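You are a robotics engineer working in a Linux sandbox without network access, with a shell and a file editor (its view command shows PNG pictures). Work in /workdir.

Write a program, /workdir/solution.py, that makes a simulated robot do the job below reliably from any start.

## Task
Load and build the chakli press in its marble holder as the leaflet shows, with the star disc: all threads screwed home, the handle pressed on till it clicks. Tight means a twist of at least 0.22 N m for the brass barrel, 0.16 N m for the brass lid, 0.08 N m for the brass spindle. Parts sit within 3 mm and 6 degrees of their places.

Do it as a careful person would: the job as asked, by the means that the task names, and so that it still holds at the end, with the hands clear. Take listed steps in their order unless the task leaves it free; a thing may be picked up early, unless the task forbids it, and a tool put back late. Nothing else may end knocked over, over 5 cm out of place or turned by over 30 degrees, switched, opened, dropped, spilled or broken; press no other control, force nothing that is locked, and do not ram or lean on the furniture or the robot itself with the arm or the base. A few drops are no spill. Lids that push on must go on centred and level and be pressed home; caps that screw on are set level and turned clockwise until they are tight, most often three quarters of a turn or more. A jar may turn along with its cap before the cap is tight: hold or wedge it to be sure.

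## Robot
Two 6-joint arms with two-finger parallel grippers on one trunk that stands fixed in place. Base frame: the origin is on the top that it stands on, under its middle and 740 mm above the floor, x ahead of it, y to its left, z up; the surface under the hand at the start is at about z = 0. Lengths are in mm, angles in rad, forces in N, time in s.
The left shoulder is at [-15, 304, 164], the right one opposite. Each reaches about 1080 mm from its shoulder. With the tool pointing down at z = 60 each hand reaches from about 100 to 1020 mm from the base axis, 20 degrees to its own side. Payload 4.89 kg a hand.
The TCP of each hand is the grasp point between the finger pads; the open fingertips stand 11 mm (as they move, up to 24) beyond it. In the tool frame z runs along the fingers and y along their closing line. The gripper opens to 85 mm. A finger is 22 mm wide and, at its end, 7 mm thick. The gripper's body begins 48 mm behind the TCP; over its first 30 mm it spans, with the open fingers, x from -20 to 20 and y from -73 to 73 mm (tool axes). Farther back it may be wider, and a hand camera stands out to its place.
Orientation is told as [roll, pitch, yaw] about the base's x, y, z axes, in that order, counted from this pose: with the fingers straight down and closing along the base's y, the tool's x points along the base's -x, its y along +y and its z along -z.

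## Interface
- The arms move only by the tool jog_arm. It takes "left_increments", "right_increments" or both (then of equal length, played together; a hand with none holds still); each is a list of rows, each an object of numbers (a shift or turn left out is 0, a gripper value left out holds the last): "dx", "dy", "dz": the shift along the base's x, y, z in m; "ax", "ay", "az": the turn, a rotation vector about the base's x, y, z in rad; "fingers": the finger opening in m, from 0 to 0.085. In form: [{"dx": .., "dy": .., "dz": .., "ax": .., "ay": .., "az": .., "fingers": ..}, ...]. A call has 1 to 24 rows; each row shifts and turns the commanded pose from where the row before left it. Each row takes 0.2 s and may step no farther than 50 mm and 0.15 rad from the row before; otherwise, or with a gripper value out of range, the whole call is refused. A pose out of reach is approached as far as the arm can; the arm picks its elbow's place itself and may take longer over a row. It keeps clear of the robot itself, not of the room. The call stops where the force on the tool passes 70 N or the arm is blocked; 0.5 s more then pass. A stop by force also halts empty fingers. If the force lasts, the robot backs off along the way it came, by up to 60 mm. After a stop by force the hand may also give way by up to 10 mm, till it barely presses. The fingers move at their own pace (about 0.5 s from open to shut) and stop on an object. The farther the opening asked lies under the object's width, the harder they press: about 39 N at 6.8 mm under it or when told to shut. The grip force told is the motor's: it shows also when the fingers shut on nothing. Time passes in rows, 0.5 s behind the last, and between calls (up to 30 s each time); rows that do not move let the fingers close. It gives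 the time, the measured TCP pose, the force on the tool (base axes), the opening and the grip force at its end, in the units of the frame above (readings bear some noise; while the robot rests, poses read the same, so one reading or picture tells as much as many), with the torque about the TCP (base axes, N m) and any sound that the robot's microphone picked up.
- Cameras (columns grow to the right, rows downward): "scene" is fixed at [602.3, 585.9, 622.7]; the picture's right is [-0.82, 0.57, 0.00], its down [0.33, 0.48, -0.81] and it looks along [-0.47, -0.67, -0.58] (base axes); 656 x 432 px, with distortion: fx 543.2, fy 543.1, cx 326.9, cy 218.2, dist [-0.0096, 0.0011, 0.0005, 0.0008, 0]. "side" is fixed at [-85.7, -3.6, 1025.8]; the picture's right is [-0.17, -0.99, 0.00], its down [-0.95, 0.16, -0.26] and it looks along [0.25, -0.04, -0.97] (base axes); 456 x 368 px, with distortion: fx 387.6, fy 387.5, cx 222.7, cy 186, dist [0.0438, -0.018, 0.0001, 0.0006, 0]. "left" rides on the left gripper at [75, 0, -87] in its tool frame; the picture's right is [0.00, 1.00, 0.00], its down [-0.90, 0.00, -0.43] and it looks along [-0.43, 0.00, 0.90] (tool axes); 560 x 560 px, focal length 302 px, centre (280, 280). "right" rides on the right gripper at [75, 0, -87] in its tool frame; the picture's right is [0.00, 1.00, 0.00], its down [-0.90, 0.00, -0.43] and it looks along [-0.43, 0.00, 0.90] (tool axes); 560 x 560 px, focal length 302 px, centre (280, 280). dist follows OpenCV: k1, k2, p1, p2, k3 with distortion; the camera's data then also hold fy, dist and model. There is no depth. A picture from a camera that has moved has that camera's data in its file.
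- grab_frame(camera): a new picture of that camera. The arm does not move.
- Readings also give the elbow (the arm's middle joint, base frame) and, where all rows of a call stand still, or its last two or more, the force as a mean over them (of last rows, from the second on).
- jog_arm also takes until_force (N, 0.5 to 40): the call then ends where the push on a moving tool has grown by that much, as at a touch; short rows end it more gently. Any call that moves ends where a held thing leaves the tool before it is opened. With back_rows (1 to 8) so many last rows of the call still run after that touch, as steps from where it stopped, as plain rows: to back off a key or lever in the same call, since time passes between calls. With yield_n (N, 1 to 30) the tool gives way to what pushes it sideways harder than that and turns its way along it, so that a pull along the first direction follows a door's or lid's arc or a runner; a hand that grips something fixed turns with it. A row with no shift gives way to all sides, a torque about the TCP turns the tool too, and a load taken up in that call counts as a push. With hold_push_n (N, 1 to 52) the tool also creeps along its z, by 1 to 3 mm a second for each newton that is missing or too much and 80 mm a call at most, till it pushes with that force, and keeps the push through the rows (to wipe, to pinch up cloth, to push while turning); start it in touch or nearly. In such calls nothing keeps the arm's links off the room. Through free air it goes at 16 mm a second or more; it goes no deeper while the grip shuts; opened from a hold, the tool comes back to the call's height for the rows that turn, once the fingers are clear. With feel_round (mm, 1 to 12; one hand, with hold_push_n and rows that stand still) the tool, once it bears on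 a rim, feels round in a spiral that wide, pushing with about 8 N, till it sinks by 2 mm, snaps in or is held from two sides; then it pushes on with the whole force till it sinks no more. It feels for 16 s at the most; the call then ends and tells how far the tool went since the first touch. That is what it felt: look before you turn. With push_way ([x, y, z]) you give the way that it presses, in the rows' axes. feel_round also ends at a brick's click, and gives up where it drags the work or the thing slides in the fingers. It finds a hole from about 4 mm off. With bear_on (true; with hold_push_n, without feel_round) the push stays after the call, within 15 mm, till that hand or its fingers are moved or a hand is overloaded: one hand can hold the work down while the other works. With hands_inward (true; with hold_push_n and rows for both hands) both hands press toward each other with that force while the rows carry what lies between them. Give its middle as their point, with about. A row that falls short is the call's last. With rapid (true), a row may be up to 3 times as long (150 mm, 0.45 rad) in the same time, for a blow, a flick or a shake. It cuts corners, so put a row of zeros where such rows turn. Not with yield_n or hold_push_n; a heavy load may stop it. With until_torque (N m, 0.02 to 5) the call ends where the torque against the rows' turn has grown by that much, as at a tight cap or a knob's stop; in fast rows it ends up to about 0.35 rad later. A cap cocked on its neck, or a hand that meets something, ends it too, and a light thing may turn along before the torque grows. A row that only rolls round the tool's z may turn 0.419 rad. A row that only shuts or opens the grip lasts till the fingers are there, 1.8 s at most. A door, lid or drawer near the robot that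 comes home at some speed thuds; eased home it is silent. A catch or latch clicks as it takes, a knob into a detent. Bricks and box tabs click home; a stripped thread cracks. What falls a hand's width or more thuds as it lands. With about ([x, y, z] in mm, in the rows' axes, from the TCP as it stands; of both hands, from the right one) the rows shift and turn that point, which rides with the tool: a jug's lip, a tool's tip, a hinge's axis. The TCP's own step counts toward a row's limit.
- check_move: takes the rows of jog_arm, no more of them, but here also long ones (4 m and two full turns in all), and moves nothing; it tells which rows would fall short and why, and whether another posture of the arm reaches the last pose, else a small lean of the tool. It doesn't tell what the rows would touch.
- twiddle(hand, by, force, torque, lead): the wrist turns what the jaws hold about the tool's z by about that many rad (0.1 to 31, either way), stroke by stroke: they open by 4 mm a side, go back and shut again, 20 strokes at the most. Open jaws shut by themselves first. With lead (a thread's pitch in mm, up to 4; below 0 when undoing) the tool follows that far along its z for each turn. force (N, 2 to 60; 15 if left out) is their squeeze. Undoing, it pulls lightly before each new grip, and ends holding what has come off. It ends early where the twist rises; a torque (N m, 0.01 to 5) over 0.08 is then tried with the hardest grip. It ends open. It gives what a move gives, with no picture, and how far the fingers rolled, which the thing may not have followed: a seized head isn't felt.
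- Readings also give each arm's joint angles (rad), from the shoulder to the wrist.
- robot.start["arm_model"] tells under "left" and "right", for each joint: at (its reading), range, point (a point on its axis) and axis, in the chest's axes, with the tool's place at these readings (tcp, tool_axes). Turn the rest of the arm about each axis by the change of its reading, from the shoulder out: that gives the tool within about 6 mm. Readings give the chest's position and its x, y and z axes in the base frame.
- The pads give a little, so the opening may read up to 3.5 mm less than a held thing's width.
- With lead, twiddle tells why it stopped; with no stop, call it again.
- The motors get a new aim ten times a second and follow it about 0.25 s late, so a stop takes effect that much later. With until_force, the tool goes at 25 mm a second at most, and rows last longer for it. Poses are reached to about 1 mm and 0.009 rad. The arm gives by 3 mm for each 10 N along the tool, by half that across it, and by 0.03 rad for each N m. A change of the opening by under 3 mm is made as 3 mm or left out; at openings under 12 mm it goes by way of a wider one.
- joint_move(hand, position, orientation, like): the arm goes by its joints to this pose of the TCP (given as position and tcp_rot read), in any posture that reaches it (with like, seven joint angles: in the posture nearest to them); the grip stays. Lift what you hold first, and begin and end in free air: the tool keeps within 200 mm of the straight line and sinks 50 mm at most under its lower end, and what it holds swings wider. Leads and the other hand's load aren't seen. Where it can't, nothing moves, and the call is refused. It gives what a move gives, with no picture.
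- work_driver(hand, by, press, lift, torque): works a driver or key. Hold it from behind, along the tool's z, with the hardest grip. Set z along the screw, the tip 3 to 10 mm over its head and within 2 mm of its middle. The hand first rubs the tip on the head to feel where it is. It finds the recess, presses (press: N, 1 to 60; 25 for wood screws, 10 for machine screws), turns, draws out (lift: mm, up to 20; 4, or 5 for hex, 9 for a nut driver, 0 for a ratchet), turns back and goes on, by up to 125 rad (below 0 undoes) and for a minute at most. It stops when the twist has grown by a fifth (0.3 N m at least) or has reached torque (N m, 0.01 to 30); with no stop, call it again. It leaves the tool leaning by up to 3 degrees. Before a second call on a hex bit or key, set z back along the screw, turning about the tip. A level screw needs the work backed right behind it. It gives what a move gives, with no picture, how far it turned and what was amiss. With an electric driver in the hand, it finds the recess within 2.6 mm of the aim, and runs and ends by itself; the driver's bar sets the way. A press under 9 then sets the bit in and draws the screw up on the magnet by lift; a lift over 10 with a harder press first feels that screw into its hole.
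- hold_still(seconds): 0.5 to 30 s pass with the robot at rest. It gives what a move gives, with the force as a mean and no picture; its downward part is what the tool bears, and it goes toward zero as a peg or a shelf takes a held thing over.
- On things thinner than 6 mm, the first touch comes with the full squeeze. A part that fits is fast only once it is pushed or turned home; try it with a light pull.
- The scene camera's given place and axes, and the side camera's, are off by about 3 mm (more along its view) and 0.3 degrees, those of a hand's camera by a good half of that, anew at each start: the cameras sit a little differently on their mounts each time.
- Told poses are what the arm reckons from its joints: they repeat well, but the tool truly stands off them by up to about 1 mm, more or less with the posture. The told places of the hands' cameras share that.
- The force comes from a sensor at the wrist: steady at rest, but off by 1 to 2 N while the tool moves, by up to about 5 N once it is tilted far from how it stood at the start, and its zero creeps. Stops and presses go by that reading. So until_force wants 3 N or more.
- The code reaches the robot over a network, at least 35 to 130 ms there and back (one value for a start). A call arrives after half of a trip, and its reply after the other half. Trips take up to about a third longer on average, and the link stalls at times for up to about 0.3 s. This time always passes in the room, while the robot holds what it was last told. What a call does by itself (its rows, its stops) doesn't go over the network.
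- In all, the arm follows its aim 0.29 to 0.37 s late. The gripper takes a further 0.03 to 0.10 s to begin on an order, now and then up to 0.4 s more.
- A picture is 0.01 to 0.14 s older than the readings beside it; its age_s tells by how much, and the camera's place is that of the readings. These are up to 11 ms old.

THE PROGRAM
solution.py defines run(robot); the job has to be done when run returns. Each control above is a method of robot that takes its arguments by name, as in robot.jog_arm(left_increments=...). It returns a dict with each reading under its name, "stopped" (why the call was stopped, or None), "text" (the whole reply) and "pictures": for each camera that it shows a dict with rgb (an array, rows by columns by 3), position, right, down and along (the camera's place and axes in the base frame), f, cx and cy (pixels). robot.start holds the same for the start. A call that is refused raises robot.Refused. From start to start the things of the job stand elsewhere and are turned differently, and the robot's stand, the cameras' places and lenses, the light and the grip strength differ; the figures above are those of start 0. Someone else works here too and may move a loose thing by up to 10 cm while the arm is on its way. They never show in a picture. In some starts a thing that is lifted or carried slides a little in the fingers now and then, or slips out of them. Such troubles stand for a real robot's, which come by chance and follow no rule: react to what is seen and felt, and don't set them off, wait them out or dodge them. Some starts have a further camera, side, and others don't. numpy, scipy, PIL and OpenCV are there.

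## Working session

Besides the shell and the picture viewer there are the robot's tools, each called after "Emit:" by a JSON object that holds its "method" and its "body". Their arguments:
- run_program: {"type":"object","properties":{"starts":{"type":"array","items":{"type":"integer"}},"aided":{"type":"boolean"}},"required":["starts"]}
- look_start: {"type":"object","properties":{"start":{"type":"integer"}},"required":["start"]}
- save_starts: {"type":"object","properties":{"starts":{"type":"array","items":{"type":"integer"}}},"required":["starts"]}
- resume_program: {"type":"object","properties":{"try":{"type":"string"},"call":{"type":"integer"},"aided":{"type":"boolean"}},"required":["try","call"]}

Start 0 reads:
clock: 0.0
left_position: [474.5, -5.2, 296.7]
left_tcp_rot: [0.0, 0.0, 0.002]
left_ft_force: [0.0, 0.0, 0.0]
left_wrist_torque: [0.0, 0.0, 0.0]
left_width: 85.1
left_grip_force: 0.1
left_joint angles: [0.571, 0.211, 0.0, 1.464, 1.676, 1.571, 0.571]
left_elbow: [130.9, 366.2, 579.9]
right_position: [389.7, -404.1, 271.6]
right_tcp_rot: [0.0, 0.0, 0.0]
right_ft_force: [0.0, 0.0, 0.0]
right_wrist_torque: [0.0, 0.0, 0.0]
right_width: 85.1
right_grip_force: 0.0
right_joint angles: [-0.37, -0.463, 0.0, 2.112, 1.651, 1.571, -0.37]
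right_elbow: [-114.1, -344.8, 543.9]
chest position: [-0.1, -0.0, 164.0]
chest axes: [[1.0, 0.0004, 0.0], [-0.0004, 1.0, 0.0], [0.0, 0.0, 1.0]]
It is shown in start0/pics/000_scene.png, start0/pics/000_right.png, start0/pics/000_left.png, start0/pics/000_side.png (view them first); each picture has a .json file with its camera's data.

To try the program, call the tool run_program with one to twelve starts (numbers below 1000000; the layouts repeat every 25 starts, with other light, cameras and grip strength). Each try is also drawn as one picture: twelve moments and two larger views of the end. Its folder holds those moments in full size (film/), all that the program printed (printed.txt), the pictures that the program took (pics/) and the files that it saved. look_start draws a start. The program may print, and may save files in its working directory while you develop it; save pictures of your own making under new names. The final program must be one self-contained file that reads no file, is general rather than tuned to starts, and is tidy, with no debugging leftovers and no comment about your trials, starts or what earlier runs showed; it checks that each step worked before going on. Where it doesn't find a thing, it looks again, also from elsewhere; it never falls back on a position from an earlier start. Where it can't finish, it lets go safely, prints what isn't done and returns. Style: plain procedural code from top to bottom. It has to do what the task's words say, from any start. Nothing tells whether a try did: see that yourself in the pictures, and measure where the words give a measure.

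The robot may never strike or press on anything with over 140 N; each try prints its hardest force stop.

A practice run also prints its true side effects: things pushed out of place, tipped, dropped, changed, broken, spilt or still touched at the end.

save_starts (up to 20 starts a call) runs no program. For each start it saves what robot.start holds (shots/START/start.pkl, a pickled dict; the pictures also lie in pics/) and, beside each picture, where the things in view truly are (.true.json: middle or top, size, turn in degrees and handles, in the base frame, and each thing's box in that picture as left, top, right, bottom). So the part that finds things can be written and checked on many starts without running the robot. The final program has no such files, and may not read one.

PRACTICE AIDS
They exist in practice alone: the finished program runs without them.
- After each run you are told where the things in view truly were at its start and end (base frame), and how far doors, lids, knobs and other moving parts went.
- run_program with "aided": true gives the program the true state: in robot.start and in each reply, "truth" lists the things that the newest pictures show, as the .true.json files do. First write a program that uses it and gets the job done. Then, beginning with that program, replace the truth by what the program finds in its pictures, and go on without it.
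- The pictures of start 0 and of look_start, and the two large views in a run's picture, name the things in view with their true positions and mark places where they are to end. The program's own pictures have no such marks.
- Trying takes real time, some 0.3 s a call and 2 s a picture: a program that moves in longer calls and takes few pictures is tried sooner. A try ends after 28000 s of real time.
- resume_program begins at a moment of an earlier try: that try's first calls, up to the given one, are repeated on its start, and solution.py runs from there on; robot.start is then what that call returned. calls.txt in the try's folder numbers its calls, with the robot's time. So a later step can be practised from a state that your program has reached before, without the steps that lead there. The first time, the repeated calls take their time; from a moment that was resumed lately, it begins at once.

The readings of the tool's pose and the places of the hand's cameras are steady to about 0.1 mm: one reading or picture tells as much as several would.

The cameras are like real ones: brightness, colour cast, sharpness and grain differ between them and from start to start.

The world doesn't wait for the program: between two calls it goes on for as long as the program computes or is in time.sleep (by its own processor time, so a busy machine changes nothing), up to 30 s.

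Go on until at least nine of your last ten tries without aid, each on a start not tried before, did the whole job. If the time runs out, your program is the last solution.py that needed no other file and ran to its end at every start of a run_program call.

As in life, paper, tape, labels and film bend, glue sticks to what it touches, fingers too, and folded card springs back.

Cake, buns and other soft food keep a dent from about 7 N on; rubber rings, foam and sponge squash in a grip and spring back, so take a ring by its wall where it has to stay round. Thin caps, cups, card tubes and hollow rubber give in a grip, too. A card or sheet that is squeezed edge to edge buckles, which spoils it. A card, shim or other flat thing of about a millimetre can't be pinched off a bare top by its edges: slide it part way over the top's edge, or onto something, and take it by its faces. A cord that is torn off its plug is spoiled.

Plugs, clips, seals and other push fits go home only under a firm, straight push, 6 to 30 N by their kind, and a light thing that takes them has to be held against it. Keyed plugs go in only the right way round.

```bash
cd /workdir; ls -laR . | head -50; cat start0/pics/*.json; nproc; free -g; python3 -c "import cv2, numpy, scipy; print(cv2.__version__, numpy.__version__, scipy.__version__)"
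```

```text
.:
total 16
drwxr-xr-x  4 agent agent 4096 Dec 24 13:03 .
drwxr-xr-x 22 root  root  4096 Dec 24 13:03 ..
drwxr-xr-x  2 agent agent 4096 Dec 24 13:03 pics
drwxr-xr-x  3 agent agent 4096 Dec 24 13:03 start0

./pics:
total 8
drwxr-xr-x 2 agent agent 4096 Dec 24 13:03 .
drwxr-xr-x 4 agent agent 4096 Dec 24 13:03 ..

./start0:
total 12
drwxr-xr-x 3 agent agent 4096 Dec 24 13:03 .
drwxr-xr-x 4 agent agent 4096 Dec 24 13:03 ..
drwxr-xr-x 2 agent agent 4096 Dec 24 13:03 pics

./start0/pics:
total 1404
drwxr-xr-x 2 agent agent   4096 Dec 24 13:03 .
drwxr-xr-x 3 agent agent   4096 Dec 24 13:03 ..
-rw-r--r-- 1 agent agent    191 Jan  1  1970 000_left.json
-rw-r--r-- 1 agent agent 429026 Jan  1  1970 000_left.png
-rw-r--r-- 1 agent agent    193 Jan  1  1970 000_right.json
-rw-r--r-- 1 agent agent 370353 Jan  1  1970 000_right.png
-rw-r--r-- 1 agent agent    273 Jan  1  1970 000_scene.json
-rw-r--r-- 1 agent agent 372389 Jan  1  1970 000_scene.png
-rw-r--r-- 1 agent agent    271 Jan  1  1970 000_side.json
-rw-r--r-- 1 agent agent 234841 Jan  1  1970 000_side.png
{"position": [400.2, -5.5, 383.6], "right": [-0.0014, 1.0, 0.0012], "down": [0.9025, 0.0008, 0.4309], "along": [0.4309, 0.0017, -0.9025], "f": 302.0, "cx": 280.0, "cy": 280.0, "age_s": 0.042}{"position": [315.1, -403.9, 358.8], "right": [-0.0003, 1.0, 0.0009], "down": [0.9024, -0.0002, 0.4309], "along": [0.4309, 0.001, -0.9024], "f": 302.0, "cx": 280.0, "cy": 280.0, "age_s": 0.019}{"position": [602.3, 585.9, 622.7], "right": [-0.8186, 0.5743, 0.0], "down": [0.3346, 0.4769, -0.8128], "along": [-0.4668, -0.6654, -0.5825], "f": 543.2, "cx": 326.9, "cy": 218.2, "fy": 543.1, "dist": [-0.0096, 0.0011, 0.0005, 0.0008, 0], "model": "radial", "age_s": 0.045}{"position": [-85.7, -3.6, 1025.8], "right": [-0.1675, -0.9859, 0.0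], "down": [-0.9529, 0.1618, -0.2566], "along": [0.253, -0.043, -0.9665], "f": 387.6, "cx": 222.7, "cy": 186.0, "fy": 387.5, "dist": [0.0438, -0.018, 0.0001, 0.0006, 0], "model": "radial", "age_s": 0.028}2
               total        used        free      shared  buff/cache   available
Mem:               3           0           3           0           0           3
Swap:              0           0           0
4.12.0 2.3.5 1.16.1
```

View /workdir/start0/pics/000_scene.png

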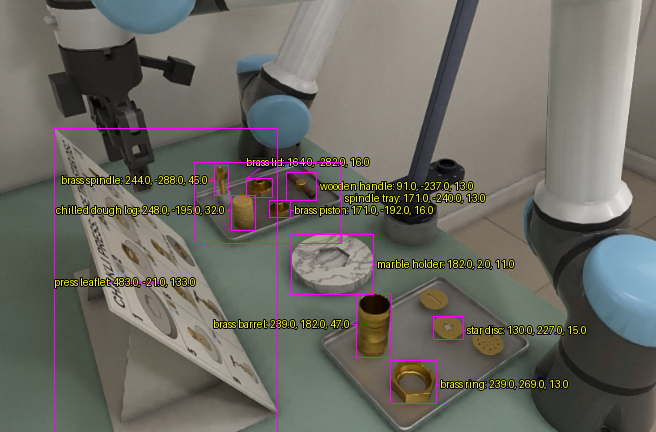

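View /workdir/start0/pics/000_right.png

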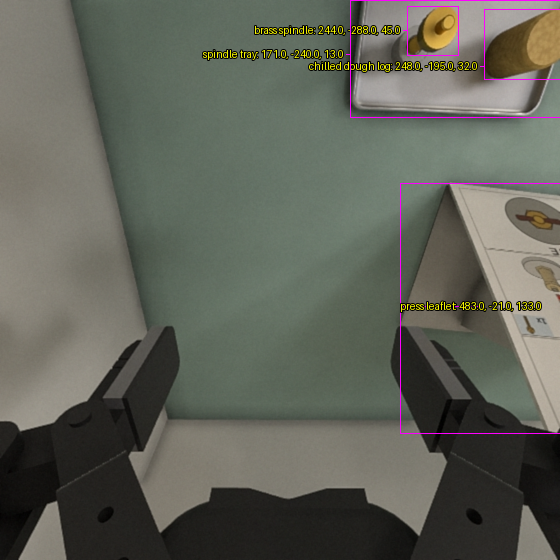

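View /workdir/start0/pics/000_left.png

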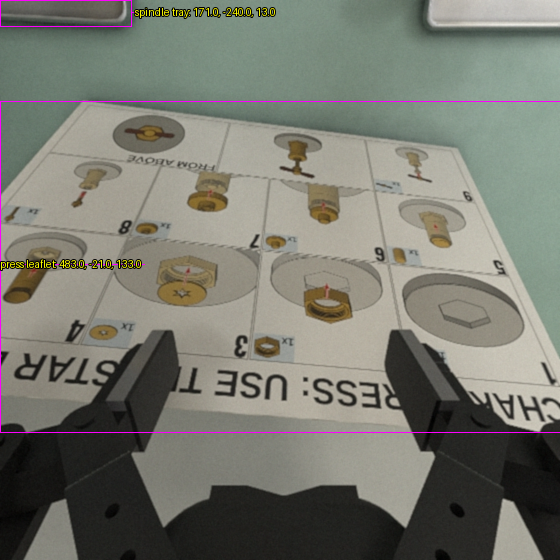

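View /workdir/start0/pics/000_side.png

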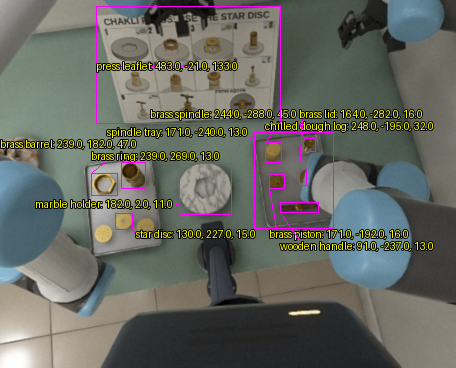

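Emit:
{"method": "save_starts", "body": {"starts": [0,1,2,3,4,5,6,7,8,9,10,11,12,13,14,15,16,17,18,19]}}

```text
shots/0: start.pkl, pics/000_scene.true.json, pics/000_right.true.json, pics/000_left.true.json, pics/000_side.true.json
shots/1: start.pkl, pics/000_scene.true.json, pics/000_right.true.json, pics/000_left.true.json, pics/000_side.true.json
shots/2: start.pkl, pics/000_scene.true.json, pics/000_right.true.json, pics/000_left.true.json, pics/000_side.true.json
shots/3: start.pkl, pics/000_scene.true.json, pics/000_right.true.json, pics/000_left.true.json, pics/000_side.true.json
shots/4: start.pkl, pics/000_scene.true.json, pics/000_right.true.json, pics/000_left.true.json, pics/000_side.true.json
shots/5: start.pkl, pics/000_scene.true.json, pics/000_right.true.json, pics/000_left.true.json, pics/000_side.true.json
shots/6: start.pkl, pics/000_scene.true.json, pics/000_right.true.json, pics/000_left.true.json, pics/000_side.true.json
shots/7: start.pkl, pics/000_scene.true.json, pics/000_right.true.json, pics/000_left.true.json, pics/000_side.true.json
shots/8: start.pkl, pics/000_scene.true.json, pics/000_right.true.json, pics/000_left.true.json, pics/000_side.true.json
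shots/9: start.pkl, pics/000_scene.true.json, pics/000_right.true.json, pics/000_left.true.json, pics/000_side.true.json
shots/10: start.pkl, pics/000_scene.true.json, pics/000_right.true.json, pics/000_left.true.json, pics/000_side.true.json
shots/11: start.pkl, pics/000_scene.true.json, pics/000_right.true.json, pics/000_left.true.json, pics/000_side.true.json
shots/12: start.pkl, pics/000_scene.true.json, pics/000_right.true.json, pics/000_left.true.json, pics/000_side.true.json
shots/13: start.pkl, pics/000_scene.true.json, pics/000_right.true.json, pics/000_left.true.json, pics/000_side.true.json
shots/14: start.pkl, pics/000_scene.true.json, pics/000_right.true.json, pics/000_left.true.json, pics/000_side.true.json
shots/15: start.pkl, pics/000_scene.true.json, pics/000_right.true.json, pics/000_left.true.json, pics/000_side.true.json
shots/16: start.pkl, pics/000_scene.true.json, pics/000_right.true.json, pics/000_left.true.json, pics/000_side.true.json
shots/17: start.pkl, pics/000_scene.true.json, pics/000_right.true.json, pics/000_left.true.json, pics/000_side.true.json
shots/18: start.pkl, pics/000_scene.true.json, pics/000_right.true.json, pics/000_left.true.json, pics/000_side.true.json
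shots/19: start.pkl, pics/000_scene.true.json, pics/000_right.true.json, pics/000_left.true.json, pics/000_side.true.json
```

```bash
cd /workdir; ls -R shots/0 shots/1; cat shots/0/pics/000_scene.true.json; echo; python3 -c "
import pickle
s=pickle.load(open('shots/0/start.pkl','rb'))
for k,v in s.items():
    if k=='pictures':
        for c,p in v.items(): print(c,{a:(b if a!='rgb' else b.shape) for a,b in p.items()})
    else: print(k,':',v)
"
```

```text
shots/0:
pics
start.pkl

shots/0/pics:
000_left.json
000_left.png
000_left.true.json
000_right.json
000_right.png
000_right.true.json
000_scene.json
000_scene.png
000_scene.true.json
000_side.json
000_side.png
000_side.true.json

shots/1:
pics
start.pkl

shots/1/pics:
000_left.json
000_left.png
000_left.true.json
000_right.json
000_right.png
000_right.true.json
000_scene.json
000_scene.png
000_scene.true.json
000_side.json
000_side.png
000_side.true.json
{"time_s": 0.0, "things": [{"name": "marble holder", "centre": [182.0, 2.0, 11.0], "size": [140.0, 140.0, 22.0], "yaw": -83.0, "tilt": 0, "foot_top_z": [0.0, 22.0], "box": [291, 234, 373, 294]}, {"name": "brass ring", "centre": [239.0, 269.0, 13.0], "size": [62.0, 54.0, 18.0], "yaw": -90.0, "tilt": 0, "foot_top_z": [4.0, 22.0], "box": [390, 360, 436, 403]}, {"name": "star disc", "centre": [130.0, 227.0, 15.0], "size": [44.0, 44.0, 2.0], "yaw": -90.0, "tilt": 0, "foot_top_z": [14.0, 16.0], "box": [433, 316, 463, 339]}, {"name": "chilled dough log", "centre": [248.0, -195.0, 32.0], "size": [39.0, 39.0, 56.0], "yaw": -92.0, "tilt": 0, "foot_top_z": [4.0, 60.0], "box": [231, 195, 255, 230]}, {"name": "brass piston", "centre": [171.0, -192.0, 16.0], "size": [39.0, 39.0, 24.0], "yaw": -92.0, "tilt": 0, "foot_top_z": [4.0, 28.0], "box": [269, 200, 290, 217]}, {"name": "brass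 barrel", "centre": [239.0, 182.0, 47.0], "size": [45.0, 45.0, 85.0], "yaw": -90.0, "tilt": 0, "foot_top_z": [4.0, 89.0], "box": [356, 293, 391, 357]}, {"name": "brass lid", "centre": [164.0, -282.0, 16.0], "size": [53.0, 53.0, 24.0], "yaw": -92.0, "tilt": 0, "foot_top_z": [4.0, 28.0], "box": [246, 178, 272, 197]}, {"name": "brass spindle", "centre": [244.0, -288.0, 45.0], "size": [26.0, 26.0, 82.0], "yaw": -92.0, "tilt": 0, "foot_top_z": [4.0, 86.0], "box": [214, 165, 228, 195]}, {"name": "wooden handle", "centre": [91.0, -237.0, 13.0], "size": [100.0, 22.0, 18.0], "yaw": -92.0, "tilt": 0, "foot_top_z": [4.0, 22.0], "box": [286, 172, 316, 200]}, {"name": "press leaflet", "centre": [483.0, -21.0, 133.0], "size": [420.0, 193.0, 265.0], "yaw": -96.0, "tilt": 0, "foot_top_z": [0.0, 265.0], "box": [54, 128, 277, 439]}, {"name": "spindle tray", "centre": [171.0, -240.0, 13.0], "size": [185.0, 250.0, 26.0], "yaw": -92.0, "tilt": 0, "foot_top_z": [0.0, 26.0], "box": [194, 162, 341, 243]}]}
stopped : None
text : clock: 0.0
left_position: [474.5, -5.2, 296.7]
left_tcp_rot: [0.0, 0.0, 0.002]
left_ft_force: [0.0, 0.0, 0.0]
left_wrist_torque: [0.0, 0.0, 0.0]
left_width: 85.1
left_grip_force: 0.1
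left_joint angles: [0.571, 0.211, 0.0, 1.464, 1.676, 1.571, 0.571]
left_elbow: [130.9, 366.2, 579.9]
right_position: [389.7, -404.1, 271.6]
right_tcp_rot: [0.0, 0.0, 0.0]
right_ft_force: [0.0, 0.0, 0.0]
right_wrist_torque: [0.0, 0.0, 0.0]
right_width: 85.1
right_grip_force: 0.0
right_joint angles: [-0.37, -0.463, 0.0, 2.112, 1.651, 1.571, -0.37]
right_elbow: [-114.1, -344.8, 543.9]
chest position: [-0.1, -0.0, 164.0]
chest axes: [[1.0, 0.0004, 0.0], [-0.0004, 1.0, 0.0], [0.0, 0.0, 1.0]]
clock : 0.0
left_position : [474.5, -5.2, 296.7]
left_tcp_rot : [0.0, 0.0, 0.002]
left_ft_force : [0.0, 0.0, 0.0]
left_wrist_torque : [0.0, 0.0, 0.0]
left_width : 85.1
left_grip_force : 0.1
left_joint angles : [0.571, 0.211, 0.0, 1.464, 1.676, 1.571, 0.571]
left_elbow : [130.9, 366.2, 579.9]
right_position : [389.7, -404.1, 271.6]
right_tcp_rot : [0.0, 0.0, 0.0]
right_ft_force : [0.0, 0.0, 0.0]
right_wrist_torque : [0.0, 0.0, 0.0]
right_width : 85.1
right_grip_force : 0.0
right_joint angles : [-0.37, -0.463, 0.0, 2.112, 1.651, 1.571, -0.37]
right_elbow : [-114.1, -344.8, 543.9]
chest position : [-0.1, -0.0, 164.0]
chest axes : [[1.0, 0.0004, 0.0], [-0.0004, 1.0, 0.0], [0.0, 0.0, 1.0]]
scene {'position': array([602.3, 585.9, 622.7]), 'right': array([-0.8186,  0.5743,  0.    ]), 'down': array([ 0.3346,  0.4769, -0.8128]), 'along': array([-0.4668, -0.6654, -0.5825]), 'f': 543.2, 'cx': 326.9, 'cy': 218.2, 'fy': 543.1, 'dist': array([-0.0096,  0.0011,  0.0005,  0.0008,  0.    ]), 'model': 'radial', 'age_s': 0.045, 'rgb': (432, 656, 3)}
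right {'position': array([ 315.1, -403.9,  358.8]), 'right': array([-3.e-04,  1.e+00,  9.e-04]), 'down': array([ 9.024e-01, -2.000e-04,  4.309e-01]), 'along': array([ 0.4309,  0.001 , -0.9024]), 'f': 302.0, 'cx': 280.0, 'cy': 280.0, 'age_s': 0.019, 'rgb': (560, 560, 3)}
left {'position': array([400.2,  -5.5, 383.6]), 'right': array([-0.0014,  1.    ,  0.0012]), 'down': array([9.025e-01, 8.000e-04, 4.309e-01]), 'along': array([ 0.4309,  0.0017, -0.9025]), 'f': 302.0, 'cx': 280.0, 'cy': 280.0, 'age_s': 0.042, 'rgb': (560, 560, 3)}
side {'position': array([ -85.7,   -3.6, 1025.8]), 'right': array([-0.1675, -0.9859,  0.    ]), 'down': array([-0.9529,  0.1618, -0.2566]), 'along': array([ 0.253 , -0.043 , -0.9665]), 'f': 387.6, 'cx': 222.7, 'cy': 186.0, 'fy': 387.5, 'dist': array([ 0.0438, -0.018 ,  0.0001,  0.0006,  0.    ]), 'model': 'radial', 'age_s': 0.028, 'rgb': (368, 456, 3)}
arm_model : {'left': {'at': [0.57072, 0.21066, 0.0, 1.46468, 1.67552, 1.57062, 0.57125], 'range': [[-2.96706, 2.96706], [-1.65806, 1.95477], [0.0, 0.0], [0.03491, 2.86234], [-1.15192, 4.76475], [-2.96706, 2.96706], [-3.05433, 3.05433]], 'point': [[60.0, 420.0, 0.0], [-14.5, 303.9, 0.0], [-14.5, 303.9, 0.0], [131.0, 366.1, 415.6], [459.1, 155.5, 374.7], [390.5, 48.6, 374.7], [474.7, -5.4, 274.7]], 'axis': [[0.0, 0.0, -1.0], [0.5402, 0.8416, 0.0], [0.0, 0.0, 0.0], [0.5402, 0.8416, 0.0], [-0.5402, -0.8416, 0.0], [0.8416, -0.5402, 0.0002], [-0.0001, 0.0002, 1.0]], 'slides': [False, False, False, False, False, False, False], 'tcp': [474.7, -5.4, 132.7], 'tool_axes': [[-1.0, -0.0006, -0.0001], [-0.0006, 1.0, -0.0002], [0.0001, -0.0002, -1.0]]}, 'right': {'at': [-0.36984, -0.46234, 0.0, 2.11185, 1.65038, 1.57097, -0.36949], 'range': [[-2.96706, 2.96706], [-1.65806, 1.95477], [0.0, 0.0], [0.03491, 2.86234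], [-1.15192, 4.76475], [-2.96706, 2.96706], [-3.05433, 3.05433]], 'point': [[60.0, -420.0, 0.0], [109.9, -291.3, 0.0], [109.9, -291.3, 0.0], [-114.2, -345.0, 380.4], [250.2, -486.2, 349.6], [296.1, -367.8, 349.6], [389.4, -404.0, 249.7]], 'axis': [[0.0, 0.0, 1.0], [0.3615, 0.9324, 0.0], [0.0, 0.0, 0.0], [0.3615, 0.9324, 0.0], [-0.3615, -0.9324, 0.0], [-0.9324, 0.3615, -0.0008], [0.0007, -0.0004, -1.0]], 'slides': [False, False, False, False, False, False, False], 'tcp': [389.5, -404.0, 107.6], 'tool_axes': [[-1.0, 0.0004, -0.0007], [0.0004, 1.0, -0.0004], [0.0007, -0.0004, -1.0]]}}
```

Emit:
{"method": "save_starts", "body": {"starts": [20,21,22,23,24]}}

```text
shots/20: start.pkl, pics/000_scene.true.json, pics/000_right.true.json, pics/000_left.true.json, pics/000_side.true.json
shots/21: start.pkl, pics/000_scene.true.json, pics/000_right.true.json, pics/000_left.true.json, pics/000_side.true.json
shots/22: start.pkl, pics/000_scene.true.json, pics/000_right.true.json, pics/000_left.true.json, pics/000_side.true.json
shots/23: start.pkl, pics/000_scene.true.json, pics/000_right.true.json, pics/000_left.true.json, pics/000_side.true.json
shots/24: start.pkl, pics/000_scene.true.json, pics/000_right.true.json, pics/000_left.true.json, pics/000_side.true.json
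```

```bash
cd /workdir; cat > ls_truth.py <<'E'
import json,glob,pickle,os
import numpy as np
for s in range(25):
    d={}
    for f in glob.glob(f'shots/{s}/pics/*.true.json'):
        for t in json.load(open(f))['things']: d[t['name']]=t
    st=pickle.load(open(f'shots/{s}/start.pkl','rb'))
    print('==',s,list(st['pictures']),st['left_position'],st['right_position'],st['left_tcp_rot'],st['right_tcp_rot'],st['pictures']['scene']['position'],st['pictures']['scene']['rgb'].shape, st['chest position'])
    print('  '+' | '.join(f"{n.split()[-1]} {[int(x) for x in t['centre']]} {[int(x) for x in t['size']]} {int(t['yaw'])}" for n,t in sorted(d.items())))
E
python3 ls_truth.py
```

```text
== 0 ['scene', 'right', 'left', 'side'] [474.5, -5.2, 296.7] [389.7, -404.1, 271.6] [0.0, 0.0, 0.002] [0.0, 0.0, 0.0] [602.3 585.9 622.7] (432, 656, 3) [-0.1, -0.0, 164.0]
  barrel [239, 182, 47] [45, 45, 85] -90 | lid [164, -282, 16] [53, 53, 24] -92 | piston [171, -192, 16] [39, 39, 24] -92 | ring [239, 269, 13] [62, 54, 18] -90 | spindle [244, -288, 45] [26, 26, 82] -92 | log [248, -195, 32] [39, 39, 56] -92 | holder [182, 2, 11] [140, 140, 22] -83 | leaflet [483, -21, 133] [420, 193, 265] -96 | tray [171, -240, 13] [185, 250, 26] -92 | disc [130, 227, 15] [44, 44, 2] -90 | handle [91, -237, 13] [100, 22, 18] -92
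== 1 ['scene', 'right', 'left', 'side'] [386.9, -36.4, 324.4] [435.1, -422.2, 292.7] [-0.002, 0.0, 0.002] [0.002, -0.002, 0.0] [337.7 644.  750.8] (432, 656, 3) [0.0, 0.0, 164.0]
  barrel [244, 186, 47] [45, 45, 85] -88 | lid [176, -261, 16] [53, 53, 24] -92 | piston [183, -171, 16] [39, 39, 24] -92 | ring [241, 273, 13] [62, 54, 18] -88 | spindle [256, -267, 45] [26, 26, 82] -92 | log [260, -174, 32] [39, 39, 56] -92 | holder [189, -9, 11] [140, 140, 22] -58 | leaflet [455, 19, 133] [420, 193, 265] -94 | tray [183, -219, 13] [185, 250, 26] -92 | disc [133, 227, 15] [44, 44, 2] -88 | handle [103, -216, 13] [100, 22, 18] -92
== 2 ['scene', 'right', 'left', 'side'] [560.7, -12.9, 245.6] [382.6, -409.6, 315.9] [0.0, 0.0, 0.002] [0.003, 0.002, 0.0] [-98.7  21.8 845.9] (432, 656, 3) [-0.0, -0.0, 164.0]
  barrel [212, 202, 47] [45, 45, 85] -97 | lid [181, -271, 16] [53, 53, 24] -92 | piston [187, -181, 16] [39, 39, 24] -92 | ring [223, 288, 13] [62, 54, 18] -97 | spindle [261, -277, 45] [26, 26, 82] -92 | log [264, -184, 32] [39, 39, 56] -92 | holder [173, 17, 11] [140, 140, 22] -101 | leaflet [442, -11, 133] [420, 193, 265] -90 | tray [187, -229, 13] [185, 250, 26] -92 | disc [110, 260, 15] [44, 44, 2] -97 | handle [108, -226, 13] [100, 22, 18] -92
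== 3 ['scene', 'right', 'left', 'side'] [473.5, -30.5, 247.6] [366.5, -424.2, 285.7] [0.0, -0.002, 0.0] [0.002, 0.0, 0.01] [-92.  -4. 849.] (432, 656, 3) [0.0, -0.1, 164.0]
  barrel [170, 183, 47] [45, 45, 85] -91 | lid [124, -270, 16] [53, 53, 24] -96 | piston [137, -181, 16] [39, 39, 24] -96 | ring [172, 270, 13] [62, 54, 18] -91 | spindle [203, -282, 45] [26, 26, 82] -96 | log [214, -189, 32] [39, 39, 56] -96 | holder [139, 5, 11] [140, 140, 22] -84 | leaflet [393, 0, 133] [420, 193, 265] -93 | tray [134, -229, 13] [185, 250, 26] -96 | disc [62, 230, 15] [44, 44, 2] -91 | handle [54, -220, 13] [100, 22, 18] -96
== 4 ['scene', 'right', 'left', 'side'] [386.8, -38.3, 262.0] [353.3, -436.2, 350.1] [0.0, 0.0, 0.002] [0.0, 0.0, 0.0] [-97.1  -8.7 844.5] (432, 656, 3) [0.0, 0.0, 163.9]
  barrel [180, 182, 47] [45, 45, 85] -90 | lid [124, -263, 16] [53, 53, 24] -94 | piston [133, -174, 16] [39, 39, 24] -94 | ring [180, 269, 13] [62, 54, 18] -90 | spindle [204, -272, 45] [26, 26, 82] -94 | log [210, -179, 32] [39, 39, 56] -94 | holder [150, -6, 11] [140, 140, 22] -91 | leaflet [411, 31, 133] [420, 193, 265] -86 | tray [132, -222, 13] [185, 250, 26] -94 | disc [71, 227, 15] [44, 44, 2] -90 | handle [52, -216, 13] [100, 22, 18] -94
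== 5 ['scene', 'right', 'left', 'side'] [607.9, -38.5, 260.5] [416.6, -449.3, 337.4] [0.0, 0.0, 0.0] [0.0, 0.0, 0.0] [544.  594.5 764. ] (432, 656, 3) [0.0, 0.2, 164.1]
  barrel [242, 180, 47] [45, 45, 85] -86 | lid [165, -268, 16] [53, 53, 24] -85 | piston [161, -178, 16] [39, 39, 24] -85 | ring [235, 267, 13] [62, 54, 18] -86 | spindle [245, -265, 45] [26, 26, 82] -85 | log [238, -172, 32] [39, 39, 56] -85 | holder [174, -14, 11] [140, 140, 22] -111 | leaflet [480, -27, 133] [420, 193, 265] -95 | disc [130, 217, 15] [44, 44, 2] -86 | handle [87, -232, 13] [100, 22, 18] -85
== 6 ['scene', 'right', 'left', 'side'] [388.1, -18.1, 249.1] [329.8, -454.2, 291.3] [0.0, 0.0, 0.002] [-0.005, -0.003, 0.007] [-9.440e+01 -4.000e-01  8.464e+02] (432, 656, 3) [0.0, 0.1, 164.0]
  barrel [172, 202, 47] [45, 45, 85] -88 | lid [114, -270, 16] [53, 53, 24] -80 | piston [102, -181, 16] [39, 39, 24] -80 | ring [169, 289, 13] [62, 54, 18] -88 | spindle [194, -259, 45] [26, 26, 82] -80 | log [177, -167, 32] [39, 39, 56] -80 | holder [146, 22, 11] [140, 140, 22] -73 | leaflet [437, -6, 133] [420, 193, 265] -99 | tray [112, -227, 13] [185, 250, 26] -80 | disc [62, 243, 15] [44, 44, 2] -88 | handle [33, -241, 13] [100, 22, 18] -80
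== 7 ['scene', 'right', 'left', 'side'] [385.5, -49.2, 296.7] [384.9, -408.0, 304.2] [0.0, 0.0, 0.002] [0.0, 0.0, 0.002] [-9.480e+01  6.000e-01  8.461e+02] (432, 656, 3) [0.0, 0.1, 164.0]
  barrel [167, 193, 47] [45, 45, 85] -94 | lid [143, -275, 16] [53, 53, 24] -78 | piston [127, -186, 16] [39, 39, 24] -78 | ring [172, 279, 13] [62, 54, 18] -94 | spindle [222, -261, 45] [26, 26, 82] -78 | log [202, -170, 32] [39, 39, 56] -78 | holder [146, 2, 11] [140, 140, 22] -89 | leaflet [406, 23, 133] [420, 193, 265] -93 | tray [139, -232, 13] [185, 250, 26] -78 | disc [61, 244, 15] [44, 44, 2] -94 | handle [61, -249, 13] [100, 22, 18] -78
== 8 ['scene', 'right', 'left', 'side'] [387.5, -32.4, 330.1] [370.9, -421.1, 249.5] [-0.002, -0.002, 0.0] [0.0, 0.0, 0.0] [402.9 503.1 825.4] (432, 656, 3) [-0.1, -0.1, 164.0]
  barrel [180, 182, 47] [45, 45, 85] -90 | lid [117, -267, 16] [53, 53, 24] -84 | piston [111, -177, 16] [39, 39, 24] -84 | ring [180, 269, 13] [62, 54, 18] -90 | spindle [197, -262, 45] [26, 26, 82] -84 | log [188, -169, 32] [39, 39, 56] -84 | holder [152, -25, 11] [140, 140, 22] -94 | leaflet [402, 3, 133] [420, 193, 265] -96 | tray [118, -224, 13] [185, 250, 26] -84 | disc [71, 227, 15] [44, 44, 2] -90 | handle [38, -232, 13] [100, 22, 18] -84
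== 9 ['scene', 'right', 'left', 'side'] [383.1, -65.3, 321.6] [318.9, -462.0, 273.9] [-0.002, -0.002, 0.0] [-0.002, 0.0, 0.001] [-105.6    1.9  837.1] (432, 656, 3) [0.1, 0.2, 164.0]
  barrel [188, 179, 47] [45, 45, 85] -89 | lid [115, -259, 16] [53, 53, 24] -91 | piston [120, -169, 16] [39, 39, 24] -91 | ring [187, 266, 13] [62, 54, 18] -89 | spindle [195, -264, 45] [26, 26, 82] -91 | log [197, -171, 32] [39, 39, 56] -91 | holder [136, 11, 11] [140, 140, 22] -92 | leaflet [400, 6, 133] [420, 193, 265] -92 | tray [121, -217, 13] [185, 250, 26] -91 | disc [78, 223, 15] [44, 44, 2] -89 | handle [41, -215, 13] [100, 22, 18] -91
== 10 ['scene', 'right', 'left', 'side'] [558.7, 50.1, 307.6] [406.6, -386.3, 267.9] [0.0, 0.0, 0.0] [0.0, 0.0, 0.0] [-1.054e+02  8.000e-01  8.371e+02] (432, 656, 3) [-0.0, -0.1, 163.9]
  barrel [235, 186, 47] [45, 45, 85] -86 | lid [184, -263, 16] [53, 53, 24] -90 | piston [187, -173, 16] [39, 39, 24] -90 | ring [229, 273, 13] [62, 54, 18] -86 | spindle [264, -266, 45] [26, 26, 82] -90 | log [264, -173, 32] [39, 39, 56] -90 | holder [182, 9, 11] [140, 140, 22] -70 | leaflet [458, 7, 133] [420, 193, 265] -87 | tray [189, -221, 13] [185, 250, 26] -90 | disc [123, 224, 15] [44, 44, 2] -86 | handle [109, -222, 13] [100, 22, 18] -90
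== 11 ['scene', 'right', 'left', 'side'] [559.9, 35.0, 340.2] [372.1, -420.1, 303.7] [0.0, 0.0, 0.0] [0.0, -0.004, -0.002] [ 397.5  650.9 1225.1] (432, 656, 3) [0.2, 0.1, 164.0]
  barrel [222, 194, 47] [45, 45, 85] -89 | lid [176, -258, 16] [53, 53, 24] -94 | piston [186, -169, 16] [39, 39, 24] -94 | ring [220, 281, 13] [62, 54, 18] -89 | spindle [256, -267, 45] [26, 26, 82] -94 | log [263, -174, 32] [39, 39, 56] -94 | holder [179, 2, 11] [140, 140, 22] -109 | leaflet [481, -17, 133] [420, 193, 265] -94 | tray [184, -217, 13] [185, 250, 26] -94 | disc [112, 237, 15] [44, 44, 2] -89 | handle [105, -211, 13] [100, 22, 18] -94
== 12 ['scene', 'right', 'left', 'side'] [466.6, -87.4, 303.0] [385.5, -407.2, 246.9] [0.0, 0.0, 0.0] [0.0, 0.0, 0.002] [ 546.9  800.1 1003.6] (432, 656, 3) [0.0, 0.1, 164.2]
  barrel [175, 200, 47] [45, 45, 85] -84 | lid [122, -280, 16] [53, 53, 24] -87 | piston [120, -190, 16] [39, 39, 24] -87 | ring [166, 287, 13] [62, 54, 18] -84 | spindle [202, -278, 45] [26, 26, 82] -87 | log [196, -185, 32] [39, 39, 56] -87 | holder [151, -10, 11] [140, 140, 22] -100 | leaflet [421, -19, 133] [420, 193, 265] -85 | tray [124, -237, 13] [185, 250, 26] -87 | disc [62, 234, 15] [44, 44, 2] -84 | handle [45, -242, 13] [100, 22, 18] -87
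== 13 ['scene', 'right', 'left', 'side'] [385.4, -49.6, 298.1] [350.0, -438.1, 268.7] [-0.002, 0.0, 0.002] [0.002, 0.0, 0.005] [326.7 585.6 765.2] (432, 656, 3) [-0.1, -0.0, 163.9]
  barrel [180, 182, 47] [45, 45, 85] -92 | lid [126, -268, 16] [53, 53, 24] -84 | piston [120, -178, 16] [39, 39, 24] -84 | ring [183, 269, 13] [62, 54, 18] -92 | spindle [206, -263, 45] [26, 26, 82] -84 | log [197, -171, 32] [39, 39, 56] -84 | holder [143, 15, 11] [140, 140, 22] -103 | leaflet [430, -25, 133] [420, 193, 265] -91 | tray [127, -226, 13] [185, 250, 26] -84 | disc [72, 231, 15] [44, 44, 2] -92 | handle [47, -233, 13] [100, 22, 18] -84
== 14 ['scene', 'right', 'left', 'side'] [387.8, -19.8, 347.5] [346.0, -442.0, 253.6] [0.0, 0.0, 0.0] [-0.004, 0.0, 0.002] [529.7 553.  665.9] (432, 656, 3) [0.0, 0.0, 164.0]
  barrel [224, 178, 47] [45, 45, 85] -86 | lid [161, -273, 16] [53, 53, 24] -87 | piston [159, -183, 16] [39, 39, 24] -87 | ring [219, 265, 13] [62, 54, 18] -86 | spindle [241, -272, 45] [26, 26, 82] -87 | log [236, -179, 32] [39, 39, 56] -87 | holder [178, 9, 11] [140, 140, 22] -89 | leaflet [462, 1, 133] [420, 193, 265] -88 | tray [163, -231, 13] [185, 250, 26] -87 | disc [113, 216, 15] [44, 44, 2] -86 | handle [83, -235, 13] [100, 22, 18] -87
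== 15 ['scene', 'right', 'left', 'side'] [472.9, 37.7, 301.7] [382.9, -410.6, 296.3] [-0.002, 0.0, 0.0] [0.0, -0.002, 0.002] [478.6 593.4 688.2] (432, 656, 3) [0.1, 0.1, 163.9]
  barrel [246, 181, 47] [45, 45, 85] -89 | lid [175, -260, 16] [53, 53, 24] -91 | piston [179, -170, 16] [39, 39, 24] -91 | ring [245, 268, 13] [62, 54, 18] -89 | spindle [255, -264, 45] [26, 26, 82] -91 | log [256, -171, 32] [39, 39, 56] -91 | holder [183, 6, 11] [140, 140, 22] -96 | leaflet [482, 23, 133] [420, 193, 265] -92 | tray [180, -218, 13] [185, 250, 26] -91 | disc [137, 224, 15] [44, 44, 2] -89 | handle [100, -217, 13] [100, 22, 18] -91
== 16 ['scene', 'right', 'left', 'side'] [474.6, -6.1, 282.0] [309.4, -467.8, 351.2] [0.0, 0.002, 0.002] [-0.002, 0.0, 0.004] [-9.840e+01  3.000e-01  8.427e+02] (432, 656, 3) [-0.0, 0.2, 164.1]
  barrel [184, 179, 47] [45, 45, 85] -88 | lid [122, -262, 16] [53, 53, 24] -95 | piston [133, -172, 16] [39, 39, 24] -95 | ring [181, 266, 13] [62, 54, 18] -88 | spindle [202, -271, 45] [26, 26, 82] -95 | log [209, -179, 32] [39, 39, 56] -95 | holder [151, -13, 11] [140, 140, 22] -72 | leaflet [433, 8, 133] [420, 193, 265] -90 | disc [74, 221, 15] [44, 44, 2] -88 | handle [51, -214, 13] [100, 22, 18] -95
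== 17 ['scene', 'right', 'left', 'side'] [473.5, -32.7, 269.0] [379.8, -412.9, 324.5] [0.0, 0.0, 0.0] [0.0, -0.002, 0.0] [ 624.5 -330.3  894.7] (432, 656, 3) [0.0, -0.1, 164.0]
  barrel [229, 177, 47] [45, 45, 85] -95 | lid [171, -281, 16] [53, 53, 24] -96 | piston [184, -192, 16] [39, 39, 24] -96 | ring [237, 263, 13] [62, 54, 18] -95 | spindle [250, -293, 45] [26, 26, 82] -96 | log [261, -200, 32] [39, 39, 56] -96 | holder [169, 6, 11] [140, 140, 22] -84 | leaflet [484, 4, 133] [420, 193, 265] -87 | tray [181, -240, 13] [185, 250, 26] -96 | disc [124, 231, 15] [44, 44, 2] -95 | handle [101, -231, 13] [100, 22, 18] -96
== 18 ['scene', 'right', 'left', 'side'] [387.3, -31.7, 329.1] [354.9, -434.8, 305.6] [0.0, 0.0, 0.0] [-0.002, -0.002, 0.0] [413.7 617.  684.8] (432, 656, 3) [-0.1, 0.0, 163.8]
  barrel [236, 177, 47] [45, 45, 85] -96 | lid [183, -282, 16] [53, 53, 24] -88 | piston [183, -192, 16] [39, 39, 24] -88 | ring [244, 263, 13] [62, 54, 18] -96 | spindle [263, -282, 45] [26, 26, 82] -88 | log [260, -189, 32] [39, 39, 56] -88 | holder [182, -21, 11] [140, 140, 22] -72 | leaflet [480, 0, 133] [420, 193, 265] -86 | tray [187, -240, 13] [185, 250, 26] -88 | disc [132, 232, 15] [44, 44, 2] -96 | handle [107, -242, 13] [100, 22, 18] -88
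== 19 ['scene', 'right', 'left', 'side'] [561.3, 18.1, 307.0] [340.7, -446.1, 283.7] [0.0, 0.0, 0.002] [-0.002, 0.0, 0.0] [-106.3    6.   836.9] (432, 656, 3) [0.1, -0.0, 164.1]
  barrel [246, 183, 47] [45, 45, 85] -88 | lid [174, -273, 16] [53, 53, 24] -94 | piston [182, -183, 16] [39, 39, 24] -94 | ring [242, 270, 13] [62, 54, 18] -88 | spindle [253, -281, 45] [26, 26, 82] -94 | log [259, -188, 32] [39, 39, 56] -94 | holder [200, -11, 11] [140, 140, 22] -129 | leaflet [463, -4, 133] [420, 193, 265] -91 | tray [181, -231, 13] [185, 250, 26] -94 | disc [135, 224, 15] [44, 44, 2] -88 | handle [101, -226, 13] [100, 22, 18] -94
== 20 ['scene', 'right', 'left', 'side'] [560.8, 21.8, 326.9] [392.3, -401.1, 253.4] [0.0, 0.0, 0.0] [0.0, 0.0, 0.002] [-107.7    7.8  836.1] (432, 656, 3) [0.2, 0.0, 164.0]
  barrel [225, 176, 47] [45, 45, 85] -90 | lid [188, -275, 16] [53, 53, 24] -89 | piston [190, -185, 16] [39, 39, 24] -89 | ring [225, 263, 13] [62, 54, 18] -90 | spindle [268, -277, 45] [26, 26, 82] -89 | log [267, -184, 32] [39, 39, 56] -89 | holder [172, 21, 11] [140, 140, 22] -109 | leaflet [474, 1, 133] [420, 193, 265] -84 | tray [192, -233, 13] [185, 250, 26] -89 | disc [116, 220, 15] [44, 44, 2] -90 | handle [112, -234, 13] [100, 22, 18] -89
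== 21 ['scene', 'right', 'left', 'side'] [386.9, -35.3, 337.7] [335.7, -450.1, 244.1] [0.0, -0.002, 0.001] [-0.003, 0.0, 0.002] [435.  610.  666.7] (432, 656, 3) [-0.0, 0.1, 163.9]
  barrel [192, 188, 47] [45, 45, 85] -87 | lid [120, -272, 16] [53, 53, 24] -103 | piston [143, -185, 16] [39, 39, 24] -103 | ring [186, 275, 13] [62, 54, 18] -87 | spindle [197, -293, 45] [26, 26, 82] -103 | log [218, -202, 32] [39, 39, 56] -103 | holder [151, -4, 11] [140, 140, 22] -112 | leaflet [420, 27, 133] [420, 193, 265] -88 | tray [134, -232, 13] [185, 250, 26] -103 | disc [80, 226, 15] [44, 44, 2] -87 | handle [56, -214, 13] [100, 22, 18] -103
== 22 ['scene', 'right', 'left', 'side'] [558.5, -47.3, 313.0] [398.6, -395.1, 305.3] [0.0, 0.0, 0.0] [0.0, -0.002, 0.0] [-97.9  -7.9 843.6] (432, 656, 3) [0.1, 0.1, 163.9]
  barrel [180, 182, 47] [45, 45, 85] -90 | lid [126, -261, 16] [53, 53, 24] -98 | piston [142, -173, 16] [39, 39, 24] -98 | ring [180, 269, 13] [62, 54, 18] -90 | spindle [204, -276, 45] [26, 26, 82] -98 | log [218, -184, 32] [39, 39, 56] -98 | holder [147, 28, 11] [140, 140, 22] -107 | leaflet [424, -17, 133] [420, 193, 265] -86 | tray [137, -220, 13] [185, 250, 26] -98 | disc [71, 227, 15] [44, 44, 2] -90 | handle [57, -209, 13] [100, 22, 18] -98
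== 23 ['scene', 'right', 'left', 'side'] [560.4, -25.7, 320.1] [338.1, -448.3, 279.7] [0.0, 0.0, 0.0] [-0.002, 0.0, 0.002] [-107.8    2.5  834.9] (432, 656, 3) [0.2, -0.0, 164.1]
  barrel [180, 182, 47] [45, 45, 85] -90 | lid [139, -275, 16] [53, 53, 24] -90 | piston [142, -185, 16] [39, 39, 24] -90 | ring [180, 269, 13] [62, 54, 18] -90 | spindle [219, -278, 45] [26, 26, 82] -90 | log [219, -185, 32] [39, 39, 56] -90 | holder [152, 13, 11] [140, 140, 22] -65 | leaflet [411, 2, 133] [420, 193, 265] -88 | tray [144, -233, 13] [185, 250, 26] -90 | disc [71, 227, 15] [44, 44, 2] -90 | handle [64, -233, 13] [100, 22, 18] -90
== 24 ['scene', 'right', 'left', 'side'] [473.2, -37.6, 243.5] [354.4, -435.1, 331.2] [0.0, 0.002, 0.0] [0.0, 0.0, 0.0] [-1.044e+02  7.000e-01  8.379e+02] (432, 656, 3) [0.0, -0.1, 163.9]
  barrel [220, 185, 47] [45, 45, 85] -91 | lid [166, -281, 16] [53, 53, 24] -93 | piston [173, -191, 16] [39, 39, 24] -93 | ring [221, 272, 13] [62, 54, 18] -91 | spindle [245, -288, 45] [26, 26, 82] -93 | log [250, -195, 32] [39, 39, 56] -93 | holder [178, 7, 11] [140, 140, 22] -104 | leaflet [458, 16, 133] [420, 193, 265] -87 | tray [173, -239, 13] [185, 250, 26] -93 | disc [111, 231, 15] [44, 44, 2] -91 | handle [93, -235, 13] [100, 22, 18] -93
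```

```bash
cd /workdir; cat > mont.py <<'E'
import sys,cv2,numpy as np
def mont(files,cols,out,scale=1.0):
    ims=[cv2.imread(f) if isinstance(f,str) else f for f in files]
    h=max(i.shape[0] for i in ims); w=max(i.shape[1] for i in ims)
    rows=(len(ims)+cols-1)//cols
    M=np.zeros((rows*h,cols*w,3),np.uint8)
    for k,i in enumerate(ims):
        M[(k//cols)*h:(k//cols)*h+i.shape[0],(k%cols)*w:(k%cols)*w+i.shape[1]]=i
    if scale!=1: M=cv2.resize(M,None,fx=scale,fy=scale,interpolation=cv2.INTER_CUBIC if scale>1 else cv2.INTER_AREA)
    cv2.imwrite(out,M)
if __name__=='__main__':
    mont(sys.argv[4:],int(sys.argv[2]),sys.argv[1],float(sys.argv[3]))
E
mkdir -p v; python3 mont.py v/a.png 3 1 shots/{1,2,3,5,8,11,12,17,21}/pics/000_scene.png
python3 -c "
import cv2
i=cv2.imread('shots/0/pics/000_left.png')[90:440]
cv2.imwrite('v/b.png',cv2.resize(i[::-1,::-1],None,fx=3,fy=3,interpolation=cv2.INTER_CUBIC))"
```

```text
(no output)
```

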